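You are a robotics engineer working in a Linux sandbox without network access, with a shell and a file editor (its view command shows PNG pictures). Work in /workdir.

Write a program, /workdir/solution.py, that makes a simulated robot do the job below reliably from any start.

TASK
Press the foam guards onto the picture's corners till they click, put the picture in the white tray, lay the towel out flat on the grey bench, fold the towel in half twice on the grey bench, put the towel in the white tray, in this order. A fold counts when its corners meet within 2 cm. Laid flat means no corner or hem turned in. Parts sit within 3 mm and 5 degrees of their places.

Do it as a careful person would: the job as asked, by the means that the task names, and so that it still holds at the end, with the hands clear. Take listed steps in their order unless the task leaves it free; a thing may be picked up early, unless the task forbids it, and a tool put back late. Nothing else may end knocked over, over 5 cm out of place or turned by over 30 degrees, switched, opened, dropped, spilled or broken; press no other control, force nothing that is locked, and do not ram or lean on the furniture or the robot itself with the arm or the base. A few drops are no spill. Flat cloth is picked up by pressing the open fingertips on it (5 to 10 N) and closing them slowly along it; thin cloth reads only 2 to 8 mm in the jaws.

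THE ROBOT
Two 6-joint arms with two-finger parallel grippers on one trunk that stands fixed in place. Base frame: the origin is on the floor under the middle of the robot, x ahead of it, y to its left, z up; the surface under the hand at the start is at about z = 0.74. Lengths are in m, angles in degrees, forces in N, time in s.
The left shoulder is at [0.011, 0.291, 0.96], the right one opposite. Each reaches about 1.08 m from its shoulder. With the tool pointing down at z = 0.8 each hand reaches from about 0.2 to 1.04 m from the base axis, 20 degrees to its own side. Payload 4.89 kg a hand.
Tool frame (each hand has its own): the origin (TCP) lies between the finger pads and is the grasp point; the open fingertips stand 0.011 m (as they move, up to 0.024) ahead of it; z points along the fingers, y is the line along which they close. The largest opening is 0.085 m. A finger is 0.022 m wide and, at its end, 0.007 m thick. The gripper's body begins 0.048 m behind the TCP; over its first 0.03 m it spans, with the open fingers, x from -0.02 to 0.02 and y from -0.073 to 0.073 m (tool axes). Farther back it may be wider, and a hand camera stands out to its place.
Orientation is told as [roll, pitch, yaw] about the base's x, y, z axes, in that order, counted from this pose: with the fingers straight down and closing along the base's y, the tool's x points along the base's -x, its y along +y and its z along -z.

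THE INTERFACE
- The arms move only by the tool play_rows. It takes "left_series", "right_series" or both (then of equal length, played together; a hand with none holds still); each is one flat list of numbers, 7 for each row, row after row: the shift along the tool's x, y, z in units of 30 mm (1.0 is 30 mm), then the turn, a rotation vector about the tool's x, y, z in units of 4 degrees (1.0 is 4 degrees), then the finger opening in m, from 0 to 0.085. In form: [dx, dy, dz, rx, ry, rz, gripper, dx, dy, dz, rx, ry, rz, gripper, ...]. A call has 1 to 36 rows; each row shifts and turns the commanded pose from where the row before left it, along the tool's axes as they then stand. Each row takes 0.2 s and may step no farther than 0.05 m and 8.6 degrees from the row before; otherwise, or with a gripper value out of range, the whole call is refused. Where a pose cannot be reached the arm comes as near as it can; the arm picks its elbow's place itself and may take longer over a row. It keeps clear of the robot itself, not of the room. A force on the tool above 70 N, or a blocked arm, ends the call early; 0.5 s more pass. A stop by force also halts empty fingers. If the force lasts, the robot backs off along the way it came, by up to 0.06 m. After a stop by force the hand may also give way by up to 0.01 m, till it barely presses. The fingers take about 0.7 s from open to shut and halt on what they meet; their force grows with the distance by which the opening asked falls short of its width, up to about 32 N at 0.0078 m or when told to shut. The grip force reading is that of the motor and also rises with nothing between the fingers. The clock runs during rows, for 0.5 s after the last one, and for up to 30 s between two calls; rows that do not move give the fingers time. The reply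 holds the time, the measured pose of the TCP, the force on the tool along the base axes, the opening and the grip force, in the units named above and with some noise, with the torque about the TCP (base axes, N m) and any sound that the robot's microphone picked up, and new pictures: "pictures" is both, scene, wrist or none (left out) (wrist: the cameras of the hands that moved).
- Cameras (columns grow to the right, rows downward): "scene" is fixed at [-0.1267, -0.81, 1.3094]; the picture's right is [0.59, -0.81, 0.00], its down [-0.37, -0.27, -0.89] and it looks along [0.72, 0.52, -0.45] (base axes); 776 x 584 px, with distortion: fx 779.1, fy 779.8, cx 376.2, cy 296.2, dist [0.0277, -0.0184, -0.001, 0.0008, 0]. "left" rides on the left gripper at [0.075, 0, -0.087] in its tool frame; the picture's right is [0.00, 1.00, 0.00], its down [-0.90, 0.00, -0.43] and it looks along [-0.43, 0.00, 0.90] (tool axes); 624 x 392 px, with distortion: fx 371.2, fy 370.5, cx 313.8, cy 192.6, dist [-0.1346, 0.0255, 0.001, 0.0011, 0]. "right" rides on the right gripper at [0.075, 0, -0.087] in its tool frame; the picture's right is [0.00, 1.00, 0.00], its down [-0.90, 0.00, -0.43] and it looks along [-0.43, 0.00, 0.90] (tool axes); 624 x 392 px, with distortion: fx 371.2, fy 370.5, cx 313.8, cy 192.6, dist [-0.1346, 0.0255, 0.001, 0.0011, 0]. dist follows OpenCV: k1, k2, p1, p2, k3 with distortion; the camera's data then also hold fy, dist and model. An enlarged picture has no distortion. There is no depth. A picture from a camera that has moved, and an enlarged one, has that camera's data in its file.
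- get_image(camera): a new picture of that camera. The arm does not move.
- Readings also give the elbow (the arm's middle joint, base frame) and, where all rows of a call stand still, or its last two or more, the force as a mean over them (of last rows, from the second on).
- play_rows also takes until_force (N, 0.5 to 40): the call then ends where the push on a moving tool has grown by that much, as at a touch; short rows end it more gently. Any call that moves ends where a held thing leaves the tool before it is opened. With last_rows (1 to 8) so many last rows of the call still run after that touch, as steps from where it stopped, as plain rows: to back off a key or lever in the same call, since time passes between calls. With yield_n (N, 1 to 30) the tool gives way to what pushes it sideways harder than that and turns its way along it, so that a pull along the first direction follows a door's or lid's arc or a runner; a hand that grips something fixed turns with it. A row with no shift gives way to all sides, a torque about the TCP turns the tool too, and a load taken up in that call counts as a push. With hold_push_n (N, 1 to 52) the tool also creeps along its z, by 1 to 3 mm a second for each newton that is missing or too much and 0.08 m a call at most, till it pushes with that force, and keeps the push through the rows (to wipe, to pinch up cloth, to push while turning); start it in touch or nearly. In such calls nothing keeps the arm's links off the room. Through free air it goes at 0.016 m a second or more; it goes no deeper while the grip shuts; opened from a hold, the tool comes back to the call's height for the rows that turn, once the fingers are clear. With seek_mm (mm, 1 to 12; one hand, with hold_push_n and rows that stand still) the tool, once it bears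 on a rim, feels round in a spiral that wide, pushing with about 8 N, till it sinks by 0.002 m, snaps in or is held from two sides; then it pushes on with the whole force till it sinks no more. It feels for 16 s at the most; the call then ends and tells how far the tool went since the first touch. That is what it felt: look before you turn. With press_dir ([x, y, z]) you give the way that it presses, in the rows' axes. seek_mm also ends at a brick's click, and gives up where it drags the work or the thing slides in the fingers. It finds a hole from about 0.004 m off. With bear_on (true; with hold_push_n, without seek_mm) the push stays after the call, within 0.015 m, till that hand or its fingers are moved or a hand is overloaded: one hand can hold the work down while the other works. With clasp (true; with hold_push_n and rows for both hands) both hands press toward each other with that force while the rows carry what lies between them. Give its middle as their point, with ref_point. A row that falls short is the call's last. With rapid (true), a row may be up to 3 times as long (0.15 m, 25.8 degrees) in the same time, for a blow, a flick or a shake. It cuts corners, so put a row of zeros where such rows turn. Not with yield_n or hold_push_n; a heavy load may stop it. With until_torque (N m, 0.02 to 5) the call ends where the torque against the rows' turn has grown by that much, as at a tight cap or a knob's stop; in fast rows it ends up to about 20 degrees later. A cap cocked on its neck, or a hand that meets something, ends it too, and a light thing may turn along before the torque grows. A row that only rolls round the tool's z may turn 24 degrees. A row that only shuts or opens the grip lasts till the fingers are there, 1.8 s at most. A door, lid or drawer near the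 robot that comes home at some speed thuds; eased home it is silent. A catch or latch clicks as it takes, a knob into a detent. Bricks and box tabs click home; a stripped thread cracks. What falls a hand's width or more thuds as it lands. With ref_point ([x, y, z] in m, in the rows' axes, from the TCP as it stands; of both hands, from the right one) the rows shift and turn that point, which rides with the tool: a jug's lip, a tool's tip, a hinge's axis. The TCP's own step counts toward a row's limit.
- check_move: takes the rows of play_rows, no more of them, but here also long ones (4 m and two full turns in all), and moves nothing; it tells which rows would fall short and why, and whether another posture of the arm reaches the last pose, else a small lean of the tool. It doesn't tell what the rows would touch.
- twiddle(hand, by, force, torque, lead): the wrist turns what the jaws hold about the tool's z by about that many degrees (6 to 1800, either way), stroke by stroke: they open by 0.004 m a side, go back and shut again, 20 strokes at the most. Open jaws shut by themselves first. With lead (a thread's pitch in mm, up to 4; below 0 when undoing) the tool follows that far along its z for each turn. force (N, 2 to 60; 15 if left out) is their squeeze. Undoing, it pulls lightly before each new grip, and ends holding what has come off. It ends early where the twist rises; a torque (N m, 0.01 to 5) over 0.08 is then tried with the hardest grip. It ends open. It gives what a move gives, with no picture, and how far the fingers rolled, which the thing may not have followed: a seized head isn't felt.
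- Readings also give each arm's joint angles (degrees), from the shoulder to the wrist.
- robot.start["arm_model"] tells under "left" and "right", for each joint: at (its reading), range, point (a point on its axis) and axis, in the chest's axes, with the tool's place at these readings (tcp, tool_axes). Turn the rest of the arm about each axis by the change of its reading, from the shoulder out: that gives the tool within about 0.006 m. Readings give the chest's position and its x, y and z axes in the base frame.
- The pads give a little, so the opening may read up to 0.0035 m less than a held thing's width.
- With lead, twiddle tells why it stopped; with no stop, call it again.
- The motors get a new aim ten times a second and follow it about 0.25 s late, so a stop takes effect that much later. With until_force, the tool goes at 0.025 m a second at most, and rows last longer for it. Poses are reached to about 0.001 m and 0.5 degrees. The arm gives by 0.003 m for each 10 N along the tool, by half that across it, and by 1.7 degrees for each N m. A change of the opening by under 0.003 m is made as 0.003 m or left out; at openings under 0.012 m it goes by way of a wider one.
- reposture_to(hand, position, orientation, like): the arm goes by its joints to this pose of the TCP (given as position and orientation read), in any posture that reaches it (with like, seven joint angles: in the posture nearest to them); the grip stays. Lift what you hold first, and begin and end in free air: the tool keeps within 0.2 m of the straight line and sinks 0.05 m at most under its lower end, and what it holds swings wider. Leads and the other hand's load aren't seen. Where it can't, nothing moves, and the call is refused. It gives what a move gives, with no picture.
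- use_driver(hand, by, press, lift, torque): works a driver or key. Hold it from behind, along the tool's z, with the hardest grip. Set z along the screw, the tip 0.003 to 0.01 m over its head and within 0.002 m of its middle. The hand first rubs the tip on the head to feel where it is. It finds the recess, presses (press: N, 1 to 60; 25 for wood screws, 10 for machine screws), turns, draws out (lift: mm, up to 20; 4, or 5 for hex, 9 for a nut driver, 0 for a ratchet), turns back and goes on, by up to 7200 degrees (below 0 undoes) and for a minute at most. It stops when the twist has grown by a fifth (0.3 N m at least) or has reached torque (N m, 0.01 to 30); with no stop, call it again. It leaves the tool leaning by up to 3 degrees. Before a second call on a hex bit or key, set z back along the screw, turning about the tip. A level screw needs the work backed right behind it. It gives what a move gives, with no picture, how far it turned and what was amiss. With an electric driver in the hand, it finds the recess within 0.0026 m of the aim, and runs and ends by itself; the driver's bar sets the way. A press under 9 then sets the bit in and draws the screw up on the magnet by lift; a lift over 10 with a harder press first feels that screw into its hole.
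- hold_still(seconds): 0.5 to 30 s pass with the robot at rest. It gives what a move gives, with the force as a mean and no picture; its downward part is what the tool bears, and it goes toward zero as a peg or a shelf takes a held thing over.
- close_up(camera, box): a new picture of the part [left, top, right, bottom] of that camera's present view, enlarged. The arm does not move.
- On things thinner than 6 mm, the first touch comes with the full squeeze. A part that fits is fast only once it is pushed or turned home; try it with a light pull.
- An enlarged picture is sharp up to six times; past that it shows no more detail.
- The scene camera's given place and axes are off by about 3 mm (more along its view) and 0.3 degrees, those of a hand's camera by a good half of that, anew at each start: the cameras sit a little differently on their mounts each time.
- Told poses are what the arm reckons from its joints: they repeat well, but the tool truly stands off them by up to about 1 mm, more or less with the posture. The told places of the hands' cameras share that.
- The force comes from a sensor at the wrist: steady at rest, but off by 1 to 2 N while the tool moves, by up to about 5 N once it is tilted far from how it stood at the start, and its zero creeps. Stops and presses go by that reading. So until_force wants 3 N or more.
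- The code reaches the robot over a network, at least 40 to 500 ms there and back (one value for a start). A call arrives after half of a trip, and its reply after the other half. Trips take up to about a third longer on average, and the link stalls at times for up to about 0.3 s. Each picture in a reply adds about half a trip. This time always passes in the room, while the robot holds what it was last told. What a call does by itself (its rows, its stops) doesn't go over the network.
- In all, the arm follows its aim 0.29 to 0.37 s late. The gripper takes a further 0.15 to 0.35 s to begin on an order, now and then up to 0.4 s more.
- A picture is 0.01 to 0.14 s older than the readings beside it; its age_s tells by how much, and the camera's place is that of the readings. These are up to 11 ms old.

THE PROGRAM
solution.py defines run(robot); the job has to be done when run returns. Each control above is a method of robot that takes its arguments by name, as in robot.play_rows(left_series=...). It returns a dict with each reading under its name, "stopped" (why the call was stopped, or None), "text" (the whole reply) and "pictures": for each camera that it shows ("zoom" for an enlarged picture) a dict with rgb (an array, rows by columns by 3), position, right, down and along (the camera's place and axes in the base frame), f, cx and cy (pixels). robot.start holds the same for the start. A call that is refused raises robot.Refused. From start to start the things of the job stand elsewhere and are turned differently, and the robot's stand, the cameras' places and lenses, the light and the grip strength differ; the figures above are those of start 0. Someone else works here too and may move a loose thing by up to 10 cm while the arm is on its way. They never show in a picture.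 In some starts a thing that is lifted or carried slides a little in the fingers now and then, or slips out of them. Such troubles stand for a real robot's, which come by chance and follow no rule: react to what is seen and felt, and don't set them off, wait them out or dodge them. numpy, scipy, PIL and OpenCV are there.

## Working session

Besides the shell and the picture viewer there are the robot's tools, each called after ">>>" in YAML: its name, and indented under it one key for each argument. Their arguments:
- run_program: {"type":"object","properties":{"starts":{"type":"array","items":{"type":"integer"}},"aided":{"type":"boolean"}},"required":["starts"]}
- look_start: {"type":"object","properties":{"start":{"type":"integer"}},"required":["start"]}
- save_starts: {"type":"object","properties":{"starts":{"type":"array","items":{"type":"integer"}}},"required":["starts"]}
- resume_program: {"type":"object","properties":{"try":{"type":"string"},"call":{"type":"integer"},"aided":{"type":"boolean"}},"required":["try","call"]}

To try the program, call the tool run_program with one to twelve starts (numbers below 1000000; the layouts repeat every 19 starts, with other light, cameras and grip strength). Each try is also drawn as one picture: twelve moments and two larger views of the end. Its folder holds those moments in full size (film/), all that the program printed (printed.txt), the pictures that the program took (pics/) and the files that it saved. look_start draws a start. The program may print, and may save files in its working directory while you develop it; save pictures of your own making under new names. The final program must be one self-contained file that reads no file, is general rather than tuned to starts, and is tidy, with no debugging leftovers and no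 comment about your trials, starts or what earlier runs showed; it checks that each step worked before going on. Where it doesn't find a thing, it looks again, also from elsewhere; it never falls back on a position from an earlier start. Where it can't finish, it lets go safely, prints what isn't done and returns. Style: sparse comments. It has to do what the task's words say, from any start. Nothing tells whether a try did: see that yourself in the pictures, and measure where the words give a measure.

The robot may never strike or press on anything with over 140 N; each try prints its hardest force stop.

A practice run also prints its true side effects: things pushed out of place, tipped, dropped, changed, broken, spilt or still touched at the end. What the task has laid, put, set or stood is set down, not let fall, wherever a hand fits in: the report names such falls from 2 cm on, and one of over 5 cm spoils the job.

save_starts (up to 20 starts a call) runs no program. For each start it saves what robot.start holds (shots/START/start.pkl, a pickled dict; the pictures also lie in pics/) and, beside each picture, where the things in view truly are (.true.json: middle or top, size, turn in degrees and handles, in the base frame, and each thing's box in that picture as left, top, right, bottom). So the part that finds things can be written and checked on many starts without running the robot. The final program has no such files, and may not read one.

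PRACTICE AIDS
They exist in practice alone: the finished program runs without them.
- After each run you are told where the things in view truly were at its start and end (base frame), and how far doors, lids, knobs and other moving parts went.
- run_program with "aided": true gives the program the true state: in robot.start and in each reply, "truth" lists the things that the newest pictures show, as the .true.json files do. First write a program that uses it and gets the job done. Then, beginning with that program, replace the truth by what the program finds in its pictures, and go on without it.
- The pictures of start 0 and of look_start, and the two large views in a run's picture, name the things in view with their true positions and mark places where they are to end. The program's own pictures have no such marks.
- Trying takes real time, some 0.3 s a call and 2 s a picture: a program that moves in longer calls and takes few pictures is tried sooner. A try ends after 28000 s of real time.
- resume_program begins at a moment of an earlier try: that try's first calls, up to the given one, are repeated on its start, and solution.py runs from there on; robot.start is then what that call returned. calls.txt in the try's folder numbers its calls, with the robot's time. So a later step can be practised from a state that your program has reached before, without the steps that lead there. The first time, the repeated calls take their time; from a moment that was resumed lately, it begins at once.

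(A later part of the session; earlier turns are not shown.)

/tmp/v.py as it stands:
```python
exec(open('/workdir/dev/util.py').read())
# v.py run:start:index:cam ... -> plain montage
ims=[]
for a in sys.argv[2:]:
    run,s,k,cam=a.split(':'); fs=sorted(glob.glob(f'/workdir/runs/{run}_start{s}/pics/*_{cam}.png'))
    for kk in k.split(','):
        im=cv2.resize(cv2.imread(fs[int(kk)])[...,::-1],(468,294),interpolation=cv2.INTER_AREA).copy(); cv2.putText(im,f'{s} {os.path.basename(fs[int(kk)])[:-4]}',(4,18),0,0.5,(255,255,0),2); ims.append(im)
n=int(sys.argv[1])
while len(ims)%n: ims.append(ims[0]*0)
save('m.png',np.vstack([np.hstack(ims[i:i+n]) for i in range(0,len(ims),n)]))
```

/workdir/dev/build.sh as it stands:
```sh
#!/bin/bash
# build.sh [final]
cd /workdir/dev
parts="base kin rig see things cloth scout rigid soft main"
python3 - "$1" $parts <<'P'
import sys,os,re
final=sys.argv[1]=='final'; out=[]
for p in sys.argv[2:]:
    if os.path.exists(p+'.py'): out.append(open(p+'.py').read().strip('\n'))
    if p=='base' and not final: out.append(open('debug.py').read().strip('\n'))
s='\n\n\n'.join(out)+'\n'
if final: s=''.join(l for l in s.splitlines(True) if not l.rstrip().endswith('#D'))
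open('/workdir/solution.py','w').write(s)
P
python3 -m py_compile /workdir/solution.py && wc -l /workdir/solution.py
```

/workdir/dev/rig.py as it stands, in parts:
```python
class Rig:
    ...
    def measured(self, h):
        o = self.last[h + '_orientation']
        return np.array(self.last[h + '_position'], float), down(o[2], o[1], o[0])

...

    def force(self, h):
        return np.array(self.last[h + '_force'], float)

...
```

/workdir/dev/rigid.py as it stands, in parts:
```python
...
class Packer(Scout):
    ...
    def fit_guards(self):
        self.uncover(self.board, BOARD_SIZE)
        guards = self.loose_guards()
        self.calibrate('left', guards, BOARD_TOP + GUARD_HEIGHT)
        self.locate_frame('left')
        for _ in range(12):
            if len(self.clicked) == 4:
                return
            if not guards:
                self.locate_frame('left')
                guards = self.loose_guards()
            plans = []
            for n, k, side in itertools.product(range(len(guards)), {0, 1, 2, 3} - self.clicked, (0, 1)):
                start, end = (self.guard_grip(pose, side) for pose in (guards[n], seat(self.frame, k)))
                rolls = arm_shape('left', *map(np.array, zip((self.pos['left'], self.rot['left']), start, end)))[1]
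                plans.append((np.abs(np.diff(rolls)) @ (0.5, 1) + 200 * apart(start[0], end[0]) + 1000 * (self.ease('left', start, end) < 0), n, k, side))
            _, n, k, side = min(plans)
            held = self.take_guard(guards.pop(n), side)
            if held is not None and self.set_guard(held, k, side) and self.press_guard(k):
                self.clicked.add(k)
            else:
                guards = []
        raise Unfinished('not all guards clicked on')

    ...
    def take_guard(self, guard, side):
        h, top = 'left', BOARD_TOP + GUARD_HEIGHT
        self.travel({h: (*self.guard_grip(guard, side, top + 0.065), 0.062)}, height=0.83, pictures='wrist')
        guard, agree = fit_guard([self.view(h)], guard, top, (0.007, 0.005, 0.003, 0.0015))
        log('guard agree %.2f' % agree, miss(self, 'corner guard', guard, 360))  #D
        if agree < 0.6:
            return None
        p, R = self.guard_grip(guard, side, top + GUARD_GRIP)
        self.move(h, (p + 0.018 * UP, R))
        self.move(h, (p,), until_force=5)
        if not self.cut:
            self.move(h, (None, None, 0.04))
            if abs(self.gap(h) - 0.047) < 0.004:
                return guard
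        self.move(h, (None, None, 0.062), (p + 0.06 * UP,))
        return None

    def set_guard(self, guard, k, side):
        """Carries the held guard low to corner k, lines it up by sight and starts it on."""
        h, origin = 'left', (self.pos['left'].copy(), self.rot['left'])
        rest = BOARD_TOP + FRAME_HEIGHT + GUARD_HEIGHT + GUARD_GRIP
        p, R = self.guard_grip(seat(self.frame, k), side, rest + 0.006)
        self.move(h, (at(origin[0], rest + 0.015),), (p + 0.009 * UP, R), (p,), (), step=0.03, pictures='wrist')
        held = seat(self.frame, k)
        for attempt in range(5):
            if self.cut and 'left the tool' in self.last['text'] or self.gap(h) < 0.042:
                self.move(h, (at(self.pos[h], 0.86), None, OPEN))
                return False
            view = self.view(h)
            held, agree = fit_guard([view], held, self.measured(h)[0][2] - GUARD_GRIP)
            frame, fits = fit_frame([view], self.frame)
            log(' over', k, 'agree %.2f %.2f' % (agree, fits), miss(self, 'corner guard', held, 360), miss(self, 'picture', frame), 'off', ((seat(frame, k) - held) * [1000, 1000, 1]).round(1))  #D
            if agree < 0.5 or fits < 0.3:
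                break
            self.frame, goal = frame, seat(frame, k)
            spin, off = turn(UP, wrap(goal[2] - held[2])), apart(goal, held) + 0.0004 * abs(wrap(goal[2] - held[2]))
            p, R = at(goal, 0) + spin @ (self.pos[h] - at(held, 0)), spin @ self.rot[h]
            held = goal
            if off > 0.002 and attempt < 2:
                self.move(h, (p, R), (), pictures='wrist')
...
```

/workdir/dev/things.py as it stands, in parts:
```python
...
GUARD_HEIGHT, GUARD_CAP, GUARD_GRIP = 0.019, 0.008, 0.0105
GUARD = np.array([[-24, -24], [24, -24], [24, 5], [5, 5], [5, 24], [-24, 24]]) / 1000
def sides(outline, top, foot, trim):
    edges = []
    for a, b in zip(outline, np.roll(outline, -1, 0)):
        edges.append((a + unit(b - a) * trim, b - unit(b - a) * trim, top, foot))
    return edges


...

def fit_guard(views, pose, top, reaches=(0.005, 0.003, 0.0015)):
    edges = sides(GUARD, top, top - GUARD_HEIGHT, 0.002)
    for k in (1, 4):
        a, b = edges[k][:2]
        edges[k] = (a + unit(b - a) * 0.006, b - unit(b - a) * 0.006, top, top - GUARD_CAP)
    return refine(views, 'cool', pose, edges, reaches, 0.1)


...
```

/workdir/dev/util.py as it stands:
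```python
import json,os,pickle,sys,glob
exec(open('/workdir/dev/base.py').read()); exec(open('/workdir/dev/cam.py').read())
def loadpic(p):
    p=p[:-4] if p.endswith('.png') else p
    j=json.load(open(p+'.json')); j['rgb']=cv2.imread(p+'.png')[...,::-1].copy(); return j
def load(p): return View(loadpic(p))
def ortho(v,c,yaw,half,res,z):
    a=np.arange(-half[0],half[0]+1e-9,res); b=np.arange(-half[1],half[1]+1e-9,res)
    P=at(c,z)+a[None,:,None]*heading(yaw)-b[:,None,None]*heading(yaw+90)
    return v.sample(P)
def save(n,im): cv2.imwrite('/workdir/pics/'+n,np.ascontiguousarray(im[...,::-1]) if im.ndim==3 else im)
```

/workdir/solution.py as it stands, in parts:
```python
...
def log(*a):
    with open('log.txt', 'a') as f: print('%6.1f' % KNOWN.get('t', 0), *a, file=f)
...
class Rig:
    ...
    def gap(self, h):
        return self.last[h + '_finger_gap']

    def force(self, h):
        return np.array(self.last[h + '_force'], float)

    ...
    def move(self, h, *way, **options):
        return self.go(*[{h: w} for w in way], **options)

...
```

View /workdir/pics/m.png

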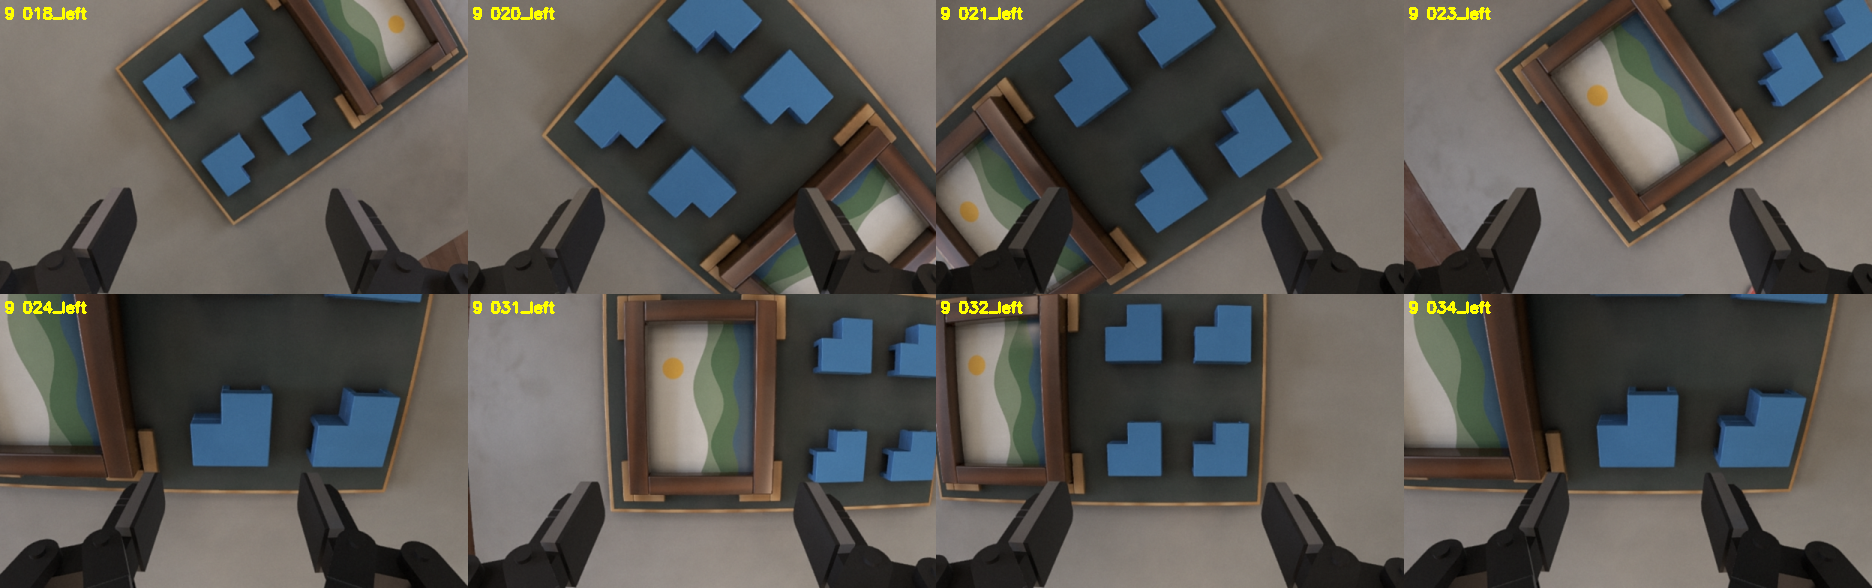

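```bash
cd /workdir; head -3 runs/009_start9/log.txt | cut -c1-200; grep -n "kind" runs/009_start9/solution.py | head -8; grep -h "grip" runs/009_start*/log.txt | awk '{print $1,$8,$(NF-2),$NF}' | tr '\n' ';'; python3 - <<'E'
s=open('/workdir/dev/rigid.py').read()
s=s.replace("""            self.move(h, (None, None, 0.04))
""","""            self.move(h, (None, None, 0.04))
            log(' grip', self.gap(h), self.last[h + '_finger_force'], self.force(h))  #D
""")
open('/workdir/dev/rigid.py','w').write(s)
E
```

```text
V 0 (48, 0, [(0, 0), (1, 0), (0, 1), (-1, -1)])
{'name': 'picture', 'centre': [0.566, 0.032, 0.764], 'size': [0.17, 0.13, 0.02], 'yaw': 96.0, 'tilt': 0, 'foot_top_z': [0.754, 0.774]} [{'name': 'corner guard', 'centre': [0.774, 0.004, 0.763], 'size'
0 grip t 7.8 l [0.7785, 0.0049, 0.7881] [0.0, -0.1, 6.1] F [-0.1, 0.4, 3.2] gap 0.028 gf 36.3 
231:V=[ # kind, seek, offsets (mm along guard x,y) for the four guards
237:    g=Rig(robot); v=variant(robot); kind,seek,offs=V[v]; log('V',v,V[v]); h='left'
247:        if kind==48: o=(-0.005,0) if best%2==0 else (0,-0.005); zt=0.766
249:        w=kind/1000; z=zt+tip(w)
0 0.7907] 0.0 26.9;1 0.7768] 0.0281 32.0;2 0.7769] 0.0289 30.5;3 0.7768] 0.0283 34.8;0 0.7834] 0.0173 33.8;1 0.7776] 0.018 29.6;2 0.7773] 0.0177 33.7;3 0.7776] 0.0177 33.4;0 0.783] 0.0172 31.6;1 0.7773] 0.0191 27.6;2 0.7775] 0.0175 31.7;3 0.7775] 0.0182 29.2;0 0.7833] 0.0168 39.1;1 0.7778] 0.0173 38.6;2 0.7777] 0.0173 38.7;3 0.7777] 0.0173 38.8;0 0.7833] 0.0176 30.6;1 0.7774] 0.0176 31.4;2 0.7777] 0.018 31.0;3 0.7775] 0.0184 28.3;0 0.7834] 0.0179 25.8;1 0.7775] 0.0192 24.1;2 0.7775] 0.0192 25.5;3 0.7774] 0.0184 25.4;0 0.7834] 0.0176 26.9;1 0.7774] 0.0187 26.2;2 0.7777] 0.0187 26.6;3 0.7773] 0.0203 23.9;0 0.7881] 0.0276 35.1;1 0.7771] 0.0288 30.7;2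 0.7772] 0.028 35.8;3 0.7772] 0.0276 40.3;0 0.7892] 0.0289 26.2;1 0.7772] 0.0292 26.7;2 0.7772] 0.0299 25.1;3 0.777] 0.0299 23.9;0 0.7883] 0.0304 20.5;1 0.7768] 0.0316 20.6;2 0.7875] at N;3 0.7768] at N;0 0.7885] 0.0284 31.5;1 0.7771] 0.0292 28.9;2 0.7773] 0.0292 29.5;3 0.7774] 0.0288 29.1;0 0.7881] 0.028 36.3;1 0.7769] 0.03 28.1;2 0.7773] 0.028 38.7;3 0.7772] 0.028 31.7;
```

```bash
cd /workdir; python3 - <<'E'
s=open('/workdir/dev/rigid.py').read()
s=s.replace("""            if abs(self.gap(h) - 0.047) < 0.004:
                return guard""","""            if self.squeeze(h) > 4:
                return guard""")
s=s.replace("if self.cut and 'left the tool' in self.last['text'] or self.gap(h) < 0.042:","if self.squeeze(h) < 4:")
s=s.replace("held, agree = fit_guard([view], held, self.measured(h)[0][2] - GUARD_GRIP)","squash = np.roll((1, min(self.gap(h) / 0.048, 1)), side)\n            held, agree = fit_guard([view], held, self.measured(h)[0][2] - GUARD_GRIP, squash=squash)")
s=s.replace("log(' over', k, ","log(' over', k, self.gap(h), self.squeeze(h), ")
open('/workdir/dev/rigid.py','w').write(s)
s=open('/workdir/dev/things.py').read()
s=s.replace("reaches=(0.005, 0.003, 0.0015)):\n    edges = sides(GUARD, top","reaches=(0.005, 0.003, 0.0015), squash=(1, 1)):\n    edges = sides(GUARD * squash, top")
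open('/workdir/dev/things.py','w').write(s)
s=open('/workdir/dev/rig.py').read()
s=s.replace("""    def force(self""","""    def squeeze(self, h):
        return self.last[h + '_finger_force']

    def force(self""")
open('/workdir/dev/rig.py','w').write(s)
E
dev/build.sh
```

```text
1038 /workdir/solution.py
```

>>> run_program:
  starts: [0,9]
  aided: true

```text
start 0: the program ran to its end; ended at 215 s after 100 calls; force stops 0; side effects: none; picture: runs/021_start0/film.png
truly, at the start (base frame, m): corner guard middle [0.6, 0.221, 0.763], turned -164.0 degrees; corner guard middle [0.622, 0.148, 0.763], turned -164.0 degrees; corner guard middle [0.504, 0.193, 0.763], turned -164.0 degrees; corner guard middle [0.526, 0.12, 0.763], turned -164.0 degrees; picture middle [0.61, 0.011, 0.764], turned -164.0 degrees; white tray top [0.565, -0.541, 0.744], turned -94.0 degrees; towel middle [0.634, -0.219, 0.759], its own corners [[0.586, -0.234, 0.743], [0.639, -0.338, 0.743], [0.727, -0.087, 0.744], [0.532, -0.11, 0.743]], 31% lying open; grey bench top [0.77, -0.22, 0.74], turned -90.0 degrees; white tray middle [0.565, -0.541, 0.767], turned -94.0 degrees; picture board middle [0.588, 0.086, 0.749], turned -164.0 degrees
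truly, at the end (base frame, m): corner guard middle [0.601, 0.376, 0.763], turned -164.0 degrees; corner guard middle [0.625, 0.292, 0.763], turned -162.0 degrees; corner guard middle [0.505, 0.347, 0.763], turned -164.0 degrees; corner guard middle [0.527, 0.274, 0.763], turned -164.0 degrees; picture middle [0.611, 0.167, 0.764], turned -164.0 degrees; white tray top [0.565, -0.541, 0.744], turned -94.0 degrees; towel middle [0.634, -0.219, 0.759], its own corners [[0.586, -0.234, 0.743], [0.639, -0.338, 0.743], [0.727, -0.087, 0.744], [0.533, -0.108, 0.745]], 32% lying open; white tray middle [0.565, -0.541, 0.767], turned -94.0 degrees
Not done: not all guards clicked on

start 9: the program ran to its end; ended at 224 s after 100 calls; force stops 0; side effects: none; picture: runs/021_start9/film.png
truly, at the start (base frame, m): corner guard middle [0.774, 0.004, 0.763], turned 96.0 degrees; corner guard middle [0.699, -0.004, 0.763], turned 96.0 degrees; corner guard middle [0.764, 0.103, 0.763], turned 96.0 degrees; corner guard middle [0.688, 0.095, 0.763], turned 96.0 degrees; picture middle [0.566, 0.032, 0.764], turned 96.0 degrees; white tray top [0.516, -0.661, 0.744], turned -94.0 degrees; towel middle [0.536, -0.218, 0.761], its own corners [[0.495, -0.244, 0.743], [0.578, -0.324, 0.743], [0.561, -0.082, 0.743], [0.383, -0.206, 0.743]], 29% lying open; grey bench top [0.72, -0.32, 0.74], turned -90.0 degrees; picture board middle [0.644, 0.04, 0.749], turned 96.0 degrees; white tray middle [0.516, -0.661, 0.767], turned -94.0 degrees
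truly, at the end (base frame, m): corner guard middle [0.773, 0.137, 0.763], turned 95.0 degrees; corner guard middle [0.687, 0.153, 0.763], turned 91.0 degrees; corner guard middle [0.687, 0.229, 0.763], turned 96.0 degrees; picture middle [0.564, 0.168, 0.764], turned 96.0 degrees; white tray top [0.516, -0.661, 0.744], turned -94.0 degrees; towel middle [0.536, -0.217, 0.76], its own corners [[0.495, -0.244, 0.743], [0.578, -0.324, 0.743], [0.576, -0.066, 0.746], [0.383, -0.206, 0.743]], 31% lying open; grey bench top [0.72, -0.32, 0.74], turned -90.0 degrees; white tray middle [0.516, -0.661, 0.767], turned -94.0 degrees
Not done: not all guards clicked on
```

```bash
cd /workdir; cut -c1-260 runs/021_start9/log.txt | head -60; cut -c1-260 runs/021_start0/log.txt | head -60
```

```text
   4.2 survey 4 front 0.319 (-1.6 -0.6 -0.2) (0.1 -2.0 0.1) (-2.3 -2.6 0.0)
  12.9 bar agree 0.77 (-2.4 0.3 -0.3)
  34.2 pulled [0.   0.14 0.  ] lane 0.400 -0.150 (-0.2 -1.4 -0.5)
  57.7 mount left 14 [ 1.6 -0.8  2.3 -1.5  2.2  0.3] rms 0.14 ['(-1.5 1.1 0.3)', '(-1.2 1.2 -0.4)', '(-0.9 2.3 -0.5)', '(-0.9 1.5 0.3)']
  63.0 guard agree 0.85 (-1.1 1.0 -0.5)
  67.9   ! 21 stopped in row 1 (left hand): the held thing left the tool; the commanded pose is now the measured one
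  67.9  grip 0.0409 3.3 [0.2 0.3 0.4]
  76.5 guard agree 0.84 (-1.2 1.0 0.3)
  80.7  grip 0.0403 0.1 [-0.1 -0.3  0.5]
  89.3 guard agree 0.90 (-1.0 1.3 -0.4)
  94.3   ! 35 stopped in row 1 (left hand): the held thing left the tool; the commanded pose is now the measured one
  94.3  grip 0.0409 3.0 [0.7 0.5 1.4]
 103.0 guard agree 0.88 (-1.2 1.8 0.4)
 108.0   ! 42 stopped in row 1 (left hand): the held thing left the tool; the commanded pose is now the measured one
 108.0  grip 0.0409 3.6 [0.1 0.3 0.5]
 117.0 guard agree 0.85 (-0.8 1.7 0.0)
 121.6  grip 0.044 0.8 [-0.2  0.1  0.8]
 130.5 guard agree 0.84 (-0.9 1.3 0.2)
 135.4   ! 56 stopped in row 1 (left hand): the held thing left the tool; the commanded pose is now the measured one
 135.4  grip 0.0409 3.0 [0.1 0.3 0.8]
 144.1 guard agree 0.88 (-1.4 1.5 0.0)
 149.7  grip 0.0395 0.0 [0.5 0.3 0.6]
 158.7 guard agree 0.90 (-1.4 1.1 -0.1)
 162.9  grip 0.0409 2.2 [-0.4  0.1  1.3]
 171.4 guard agree 0.89 (-1.1 1.0 -0.2)
 176.8  grip 0.0409 2.7 [-0.3 -0.2  1.1]
 185.8 guard agree 0.83 (-1.4 1.2 0.3)
 190.7  grip 0.0409 2.9 [-0.1  0.1  0.7]
 199.6 guard agree 0.89 (-1.4 0.9 0.2)
 204.4   ! 91 stopped in row 1 (left hand): the held thing left the tool; the commanded pose is now the measured one
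 204.4  grip 0.0409 2.9 [-0.4 -0.2  1.5]
 213.2 guard agree 0.88 (-0.9 1.1 0.1)
 218.2   ! 98 stopped in row 1 (left hand): the held thing left the tool; the commanded pose is now the measured one
 218.2  grip 0.0445 0.3 [ 0.3 -0.1  0.6]
   3.9 survey 4 front 0.367 (-5.4 2.2 0.4) (1.1 -2.2 0.6) (-0.8 -2.5 0.2)
  15.6 bar agree 0.77 (-0.6 -1.6 0.6)
  35.9 pulled [0.   0.16 0.  ] lane 0.402 -0.150 (0.9 -1.2 0.3)
  59.2 mount left 15 [ 1.2 -0.   3.2  2.1  1.1  0.1] rms 0.18 ['(0.4 -0.8 0.7)', '(-0.6 -0.5 0.9)', '(-0.0 -0.9 0.6)', '(-0.7 -0.8 0.8)']
  67.0 guard agree 0.71 (0.1 -1.0 0.3)
  70.9  grip 0.0413 3.0 [-0.1 -0.5  1. ]
  79.2 guard agree 0.73 (0.3 -0.9 0.3)
  83.3  grip 0.0406 2.7 [-0.4 -0.3  0.7]
  92.0 guard agree 0.71 (-0.8 -1.1 0.4)
  96.1  grip 0.0413 2.8 [-0.7  0.2  2.9]
 104.3 guard agree 0.70 (-0.7 -0.8 -0.5)
 108.3  grip 0.0406 2.6 [-0.2 -0.2  1.6]
 116.6 guard agree 0.70 (-0.3 -0.6 -0.2)
 120.5  grip 0.0413 2.2 [-0.2 -0.5  0.4]
 129.3 guard agree 0.71 (0.1 -0.7 0.1)
 133.2  grip 0.0413 2.6 [-0.1 -0.1  1.7]
 142.1 guard agree 0.72 (0.3 -0.7 0.1)
 146.2  grip 0.0406 2.1 [-0.2  0.1  0.3]
 155.0 guard agree 0.71 (-0.5 -1.1 -0.0)
 159.1  grip 0.0413 2.2 [-0.3  0.   1.2]
 167.5 guard agree 0.71 (-0.4 -0.8 -0.3)
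 171.6  grip 0.0413 2.9 [-0.2 -0.6  0.9]
 180.3 guard agree 0.70 (-0.1 -0.2 0.2)
 184.4  grip 0.0406 3.5 [-0.3  0.4  1.1]
 193.0 guard agree 0.70 (-0.2 -1.0 0.3)
 196.9  grip 0.0413 2.6 [ 0.3 -0.6  0.5]
 205.4 guard agree 0.77 (-0.5 -0.5 0.4)
 209.3  grip 0.0406 2.6 [-0.5 -0.1  0.5]
```

```bash
cd /workdir; for s in 9 28 47 66 85 123; do echo == $s; grep -v "^{\|^\[" runs/009_start$s/log.txt | sed 's/\[{.*want/want/' | cut -c1-175 | sed -n '1,9p;26,33p'; done | head -70; python3 /tmp/v.py 4 009:9:2,3,6,14:left 009:28:2,3,6,14:left 009:123:2,3,6,14:left
```

```text
== 9
V 0 (48, 0, [(0, 0), (1, 0), (0, 1), (-1, -1)])
0 grip t 7.8 l [0.7785, 0.0049, 0.7881] [0.0, -0.1, 6.1] F [-0.1, 0.4, 3.2] gap 0.028 gf 36.3 
 over t 10.9 l [0.6235, -0.0282, 0.811] [0.1, 0.2, 6.1] F [-0.3, -0.3, 0.5] gap 0.0473 gf 38.6  want [ 0.6192 -0.0293  0.764 ] 96.0
 touch -11.4 t 12.9 l [0.6242, -0.029, 0.7964] [0.1, 0.2, 6.1] F [0.4, -0.3, 2.8] gap 0.0476 gf 38.4 
 push [  0.2  -0.4 -13.2] t 15.3 l [0.6244, -0.0292, 0.7946] [0.3, 0.1, 6.1] F [-3.2, -1.0, 24.9] gap 0.0476 gf 38.9 heard: snap t: 15.3
 ERR1 (array([0.8, 0.3, 8. ]), 0.0, 0, [0.763, 0.782])
 touch2 t 21.0 l [0.6244, -0.0328, 0.8061] [-0.2, 0.2, 6.1] F [-0.6, 0.3, 1.6] gap 0.0 gf 31.4 stopped in row 3 (left hand): the force on the tool changed by as much as was as
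 press t 23.0 l [0.6246, -0.0329, 0.8059] [-0.2, 0.0, 6.2] F [-8.4, 5.7, 34.6] gap 0.0 gf 28.9 
 ERR2 (array([ 0.8, -0.7,  8. ]), 0.0, 0, [0.763, 0.782])
3 grip t 83.6 l [0.693, 0.096, 0.7772] [0.1, 0.1, 6.0] F [-2.6, 3.1, 11.8] gap 0.028 gf 31.7 
 over t 88.4 l [0.5255, -0.0449, 0.7978] [-0.6, -0.1, -84.1] F [-0.1, 0.0, 0.5] gap 0.0473 gf 38.8  want [ 0.5267 -0.039   0.764 ] 366.0
 touch -12.1 t 89.8 l [0.5254, -0.0447, 0.7957] [-0.6, -0.1, -84.1] F [-0.5, 0.6, 2.0] gap 0.0476 gf 39.0 stopped in row 3 (left hand): the force on the tool changed by as muc
 push [ -1.   -0.  -13.1] t 92.2 l [0.5253, -0.0451, 0.7947] [0.4, -0.2, -83.9] F [-7.7, 2.6, 25.1] gap 0.0476 gf 38.2  t: 92.2
 ERR1 (array([  0.3, -10. ,  17. ]), 0.0, 39, [0.758, 0.803])
 touch2 t 97.7 l [0.5233, -0.0416, 0.8245] [-0.2, 0.7, -83.9] F [-0.8, 2.9, 7.8] gap 0.0 gf 31.0 stopped in row 2 (left hand): the force on the tool changed by as much as was 
 press t 99.7 l [0.5242, -0.0435, 0.8165] [0.1, 0.0, -84.0] F [-1.2, 5.4, 25.1] gap 0.0 gf 30.8 
 ERR2 (array([-6.7, -9. , 17. ]), 0.0, 39, [0.758, 0.803])
== 28
V 1 (48, 0, [(2, 0), (0, 2), (-2, 0), (0, -2)])
0 grip t 8.3 l [0.779, 0.004, 0.7881] [0.2, 0.0, 6.0] F [-0.4, -0.2, 0.2] gap 0.0276 gf 35.1 
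 over t 11.8 l [0.6238, -0.0271, 0.8115] [-0.1, 0.2, 6.0] F [0.0, 0.0, 0.2] gap 0.0472 gf 39.8  want [ 0.6192 -0.0293  0.764 ] 96.0
 touch -2.0 t 13.8 l [0.6238, -0.0273, 0.8058] [-0.1, 0.2, 6.0] F [0.0, 0.6, 1.0] gap 0.0476 gf 40.1 stopped in row 5 (left hand): the force on the tool changed by as much as 
 push [  0.3  -1.1 -13.4] t 16.5 l [0.6243, -0.0279, 0.7944] [0.1, -0.1, 6.1] F [-4.7, 0.5, 24.2] gap 0.0476 gf 40.3  t: 16.5
 ERR1 (array([ 0.8,  1.3, 10. ]), 0.0, 0, [0.764, 0.783])
 touch2 t 23.0 l [0.6248, -0.0328, 0.8069] [0.1, -0.1, 6.1] F [-0.3, 0.5, 1.3] gap 0.0 gf 29.7 stopped in row 3 (left hand): the force on the tool changed by as much as was as
 press t 25.2 l [0.6247, -0.0333, 0.8057] [0.0, -0.2, 6.2] F [-8.8, 5.6, 34.3] gap 0.0 gf 29.9 heard: snap
 ERR2 (array([0.8, 0.3, 9. ]), 0.0, 0, [0.763, 0.782])
3 grip t 93.9 l [0.6914, 0.0964, 0.7772] [0.0, 0.3, 5.8] F [-1.9, -3.9, 11.0] gap 0.0276 gf 40.3 
 over t 98.3 l [0.5256, -0.0445, 0.7977] [-0.3, 0.4, -84.0] F [-1.0, 0.5, 2.0] gap 0.0276 gf 40.1  want [ 0.5267 -0.039   0.764 ] 366.0
 touch -10.1 t 99.9 l [0.5256, -0.0445, 0.7977] [-0.4, 0.4, -83.9] F [-0.3, 0.6, 1.2] gap 0.0276 gf 40.2 stopped in row 3 (left hand): the force on the tool changed by as much
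 push [ -1.8   1.5 -11. ] t 102.5 l [0.5256, -0.0445, 0.7968] [0.0, 0.2, -83.9] F [-6.5, 2.5, 26.4] gap 0.0272 gf 39.9  t: 102.5
 ERR1 (array([-9.7, -1. , 17. ]), -3.0, 39, [0.758, 0.803])
 touch2 t 109.6 l [0.524, -0.044, 0.817] [0.1, 0.4, -83.8] F [-0.8, -0.2, 4.1] gap 0.0 gf 30.4 stopped in row 3 (left hand): the force on the tool changed by as much as was as
 press t 111.8 l [0.5249, -0.0438, 0.8157] [0.4, 0.6, -83.8] F [-0.7, 4.1, 34.9] gap 0.0 gf 30.0 
 ERR2 (array([-7.7, -5. , 18. ]), -5.0, 27, [0.758, 0.805])
== 47
V 2 (48, 1, [(0, 0), (1, 0), (0, 1), (-1, -1)])
0 grip t 8.0 l [0.7788, 0.0048, 0.7892] [0.2, -0.2, 5.9] F [0.1, 0.3, 2.9] gap 0.0289 gf 26.2 
 over t 11.2 l [0.6237, -0.0287, 0.8119] [-0.1, 0.0, 5.9] F [0.4, 0.2, 0.5] gap 0.0473 gf 26.8  want [ 0.6192 -0.0293  0.764 ] 96.0
 touch -10.4 t 13.2 l [0.6243, -0.0292, 0.7974] [0.0, -0.1, 5.9] F [-0.2, -0.2, 4.3] gap 0.0476 gf 26.5 
 push [ -3.1   0.2 -11.6] t 21.1 l [0.6211, -0.0286, 0.7962] [-0.2, -0.6, 5.8] F [0.5, -1.0, 2.2] gap 0.0476 gf 26.7 the left tool went since the first touch: [-0.0032, 0.0008
 ERR1 (array([-2.2,  0.3,  9. ]), 0.0, 0, [0.763, 0.782])
 touch2 t 27.3 l [0.625, -0.0334, 0.8061] [-0.3, -0.7, 5.8] F [0.3, 0.1, 1.1] gap 0.0 gf 21.0 stopped in row 6 (left hand): the force on the tool changed by as much as was ask
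 press t 29.2 l [0.6253, -0.0336, 0.8058] [-0.4, -0.4, 5.8] F [-7.6, 6.1, 36.0] gap 0.0 gf 17.2 
 ERR2 (array([-2.2,  0.3,  9. ]), 0.0, 0, [0.763, 0.782])
3 grip t 118.8 l [0.6908, 0.0955, 0.777] [0.0, 0.1, 5.9] F [0.0, -0.4, 11.0] gap 0.0299 gf 23.9 
 over t 122.9 l [0.5231, -0.0442, 0.7976] [-0.3, 0.2, -84.2] F [0.1, 0.2, 1.9] gap 0.0296 gf 22.4  want [ 0.5267 -0.039   0.764 ] 366.0
 touch -10.3 t 124.0 l [0.5231, -0.0442, 0.7975] [-0.3, 0.2, -84.1] F [0.1, 0.6, 2.5] gap 0.0296 gf 22.1 stopped in row 3 (left hand): the force on the tool changed by as much
 push [ -3.5   1.  -10.5] t 141.4 l [0.5228, -0.0441, 0.7973] [-0.3, -0.1, -85.0] F [-2.3, -1.3, 9.2] gap 0.0289 gf 26.1 the left tool went since the first touch: [-0.0002, 0.
 ERR1 (array([-3.7, -8. , 17. ]), 0.0, 39, [0.758, 0.803])
 touch2 t 147.0 l [0.5229, -0.0433, 0.826] [-0.2, 0.5, -84.5] F [-0.1, 1.5, 4.0] gap 0.0 gf 16.9 stopped in row 3 (left hand): the force on the tool changed by as much as was 
 press t 149.0 l [0.5231, -0.0406, 0.8233] [0.1, 1.4, -84.3] F [-4.4, 14.7, 33.1] gap 0.0 gf 16.9 
 ERR2 (array([ -1.7, -12. ,  17. ]), 3.0, 39, [0.758, 0.803])
== 66
V 3 (48, 1, [(2, 0), (0, 2), (-2, 0), (0, -2)])
0 grip t 7.5 l [0.779, 0.0039, 0.7883] [0.0, 0.0, 6.0] F [-0.1, 0.1, 0.5] gap 0.0304 gf 20.5 
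 over t 10.9 l [0.6235, -0.0273, 0.8119] [0.1, 0.1, 5.9] F [0.2, -0.3, -0.3] gap 0.0477 gf 23.4  want [ 0.6192 -0.0293  0.764 ] 96.0
 touch -1.7 t 12.5 l [0.6237, -0.0273, 0.8061] [0.0, 0.1, 5.9] F [0.2, -0.2, 1.2] gap 0.0477 gf 23.7 stopped in row 5 (left hand): the force on the tool changed by as much as 
 push [  0.3  -2.1 -12.8] t 17.4 l [0.6243, -0.0289, 0.795] [0.2, -0.1, 6.0] F [0.6, -1.2, 3.3] gap 0.0477 gf 23.9 the left tool went since the first touch: [0.0004, -0.0016, 
 ERR1 (array([0.8, 0.3, 8. ]), 0.0, 0, [0.763, 0.782])
 touch2 t 23.6 l [0.625, -0.0339, 0.8058] [0.1, -0.1, 6.0] F [0.2, -0.3, 1.2] gap 0.0 gf 18.5 stopped in row 6 (left hand): the force on the tool changed by as much as was ask
 press t 25.6 l [0.6252, -0.034, 0.8056] [0.1, -0.2, 6.0] F [-7.7, 5.5, 34.2] gap 0.0 gf 14.4 
 ERR2 (array([0.8, 0.3, 8. ]), 0.0, 0, [0.763, 0.782])
3 grip t 116.3 l [0.6905, 0.098, 0.7768] [0.1, 0.5, 6.0] F [-3.9, 6.0, 14.2] gap 0.0301 gf 21.3 stops so far: 1, the hardest at 70 N
 over t 120.5 l [0.5247, -0.0455, 0.798] [-0.9, -0.2, -84.0] F [0.3, -0.2, -0.5] gap 0.0295 gf 20.2 stops so far: 1, the hardest at 70 N want [ 0.5267 -0.039   0.764 ] 366.0
 touch -10.1 t 121.8 l [0.5247, -0.0456, 0.7977] [-0.9, -0.2, -84.0] F [-0.1, -0.1, 0.9] gap 0.0295 gf 20.2 stops so far: 1, the hardest at 70 N | stopped in row 3 (left hand)
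 push [ -2.9   0.4 -10.5] t 139.2 l [0.5245, -0.0456, 0.7973] [-0.6, -0.2, -84.7] F [-0.9, -2.3, 8.6] gap 0.0295 gf 20.0 the left tool went since the first touch: [-0.0002, 0.
 ERR1 (array([ -1.7, -11. ,  17. ]), -1.0, 39, [0.758, 0.803])
 touch2 t 145.2 l [0.5227, -0.043, 0.8259] [-0.5, 0.4, -84.1] F [-0.6, 1.1, 3.4] gap 0.0 gf 19.4 stops so far: 1, the hardest at 70 N | stopped in row 3 (left hand): the force
```

View /workdir/pics/m.png

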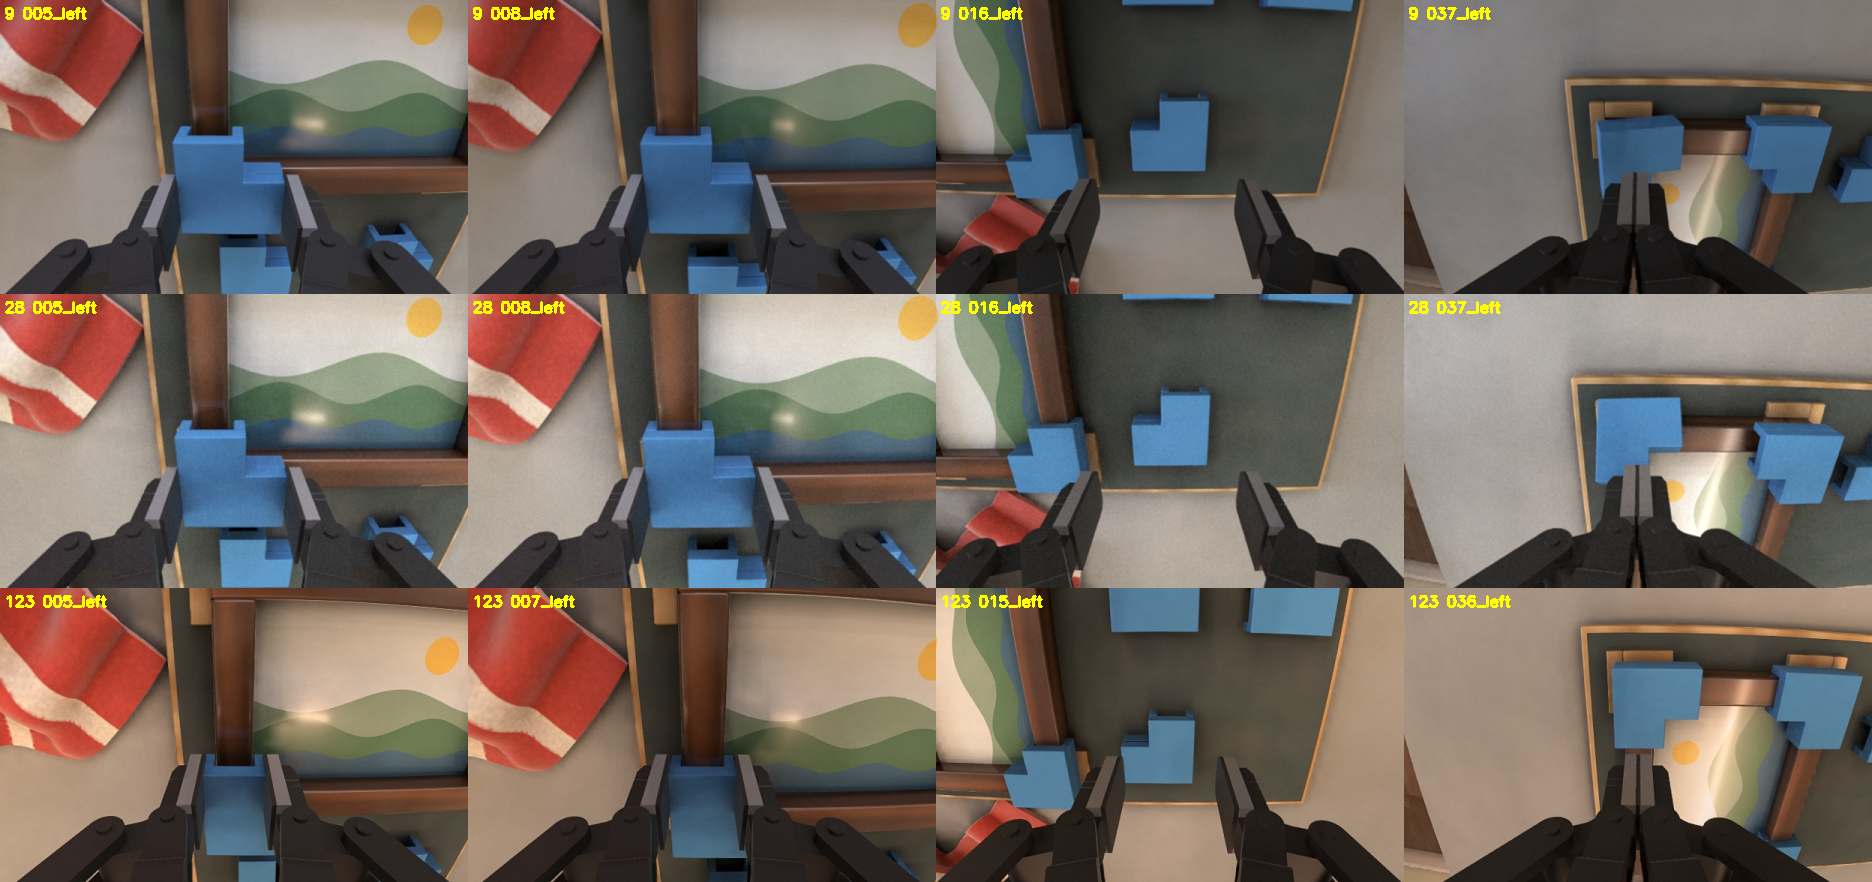

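```bash
cd /workdir; sed -i 's/self.move(h, (None, None, 0.04))/self.move(h, (None, None, 0.028))/; s/if self.squeeze(h) > 4:/if self.squeeze(h) > 8:/; s/if self.squeeze(h) < 4:/if self.squeeze(h) < 8:/; s/for _ in range(12):/for _ in range(9):/' dev/rigid.py; dev/build.sh
```

```text
1038 /workdir/solution.py
```

>>> run_program:
  starts: [0,9]
  aided: true

```text
start 0: the program ran to its end; ended at 522 s after 172 calls; force stops 1, the hardest at 70 N; side effects: none; picture: runs/022_start0/film.png
truly, at the start (base frame, m): corner guard middle [0.6, 0.221, 0.763], turned -164.0 degrees; corner guard middle [0.622, 0.148, 0.763], turned -164.0 degrees; corner guard middle [0.504, 0.193, 0.763], turned -164.0 degrees; corner guard middle [0.526, 0.12, 0.763], turned -164.0 degrees; picture middle [0.61, 0.011, 0.764], turned -164.0 degrees; white tray top [0.565, -0.541, 0.744], turned -94.0 degrees; towel middle [0.634, -0.219, 0.759], its own corners [[0.586, -0.234, 0.743], [0.639, -0.338, 0.743], [0.727, -0.087, 0.744], [0.532, -0.11, 0.743]], 31% lying open; grey bench top [0.77, -0.22, 0.74], turned -90.0 degrees; white tray middle [0.565, -0.541, 0.767], turned -94.0 degrees; picture board middle [0.588, 0.086, 0.749], turned -164.0 degrees
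truly, at the end (base frame, m): corner guard middle [0.6, 0.377, 0.763], turned -163.0 degrees; corner guard middle [0.624, 0.284, 0.763], turned -161.0 degrees; corner guard middle [0.505, 0.349, 0.763], turned -163.0 degrees; corner guard middle [0.527, 0.274, 0.763], turned -163.0 degrees; picture middle [0.61, 0.169, 0.764], turned -164.0 degrees; white tray top [0.565, -0.541, 0.744], turned -94.0 degrees; towel middle [0.634, -0.219, 0.759], its own corners [[0.586, -0.234, 0.743], [0.639, -0.338, 0.743], [0.727, -0.087, 0.744], [0.533, -0.108, 0.745]], 32% lying open; white tray middle [0.565, -0.541, 0.767], turned -94.0 degrees
Not done: not all guards clicked on

start 9: the program ran to its end; ended at 333 s after 116 calls; force stops 0; side effects: none; picture: runs/022_start9/film.png
truly, at the start (base frame, m): corner guard middle [0.774, 0.004, 0.763], turned 96.0 degrees; corner guard middle [0.699, -0.004, 0.763], turned 96.0 degrees; corner guard middle [0.764, 0.103, 0.763], turned 96.0 degrees; corner guard middle [0.688, 0.095, 0.763], turned 96.0 degrees; picture middle [0.566, 0.032, 0.764], turned 96.0 degrees; white tray top [0.516, -0.661, 0.744], turned -94.0 degrees; towel middle [0.536, -0.218, 0.761], its own corners [[0.495, -0.244, 0.743], [0.578, -0.324, 0.743], [0.561, -0.082, 0.743], [0.383, -0.206, 0.743]], 29% lying open; grey bench top [0.72, -0.32, 0.74], turned -90.0 degrees; picture board middle [0.644, 0.04, 0.749], turned 96.0 degrees; white tray middle [0.516, -0.661, 0.767], turned -94.0 degrees
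truly, at the end (base frame, m): corner guard middle [0.829, 0.146, 0.749], turned 96.0 degrees; corner guard middle [0.566, 0.024, 0.749], turned -92.0 degrees; corner guard middle [0.726, 0.214, 0.763], turned 90.0 degrees; corner guard middle [0.569, 0.1, 0.778], turned 91.0 degrees; picture middle [0.522, 0.163, 0.764], turned 90.0 degrees; white tray top [0.516, -0.661, 0.744], turned -94.0 degrees; towel middle [0.536, -0.217, 0.76], its own corners [[0.495, -0.244, 0.743], [0.578, -0.324, 0.743], [0.576, -0.066, 0.746], [0.383, -0.206, 0.743]], 31% lying open; grey bench top [0.72, -0.32, 0.74], turned -90.0 degrees; white tray middle [0.516, -0.661, 0.767], turned -94.0 degrees
Not done: not all guards clicked on
```

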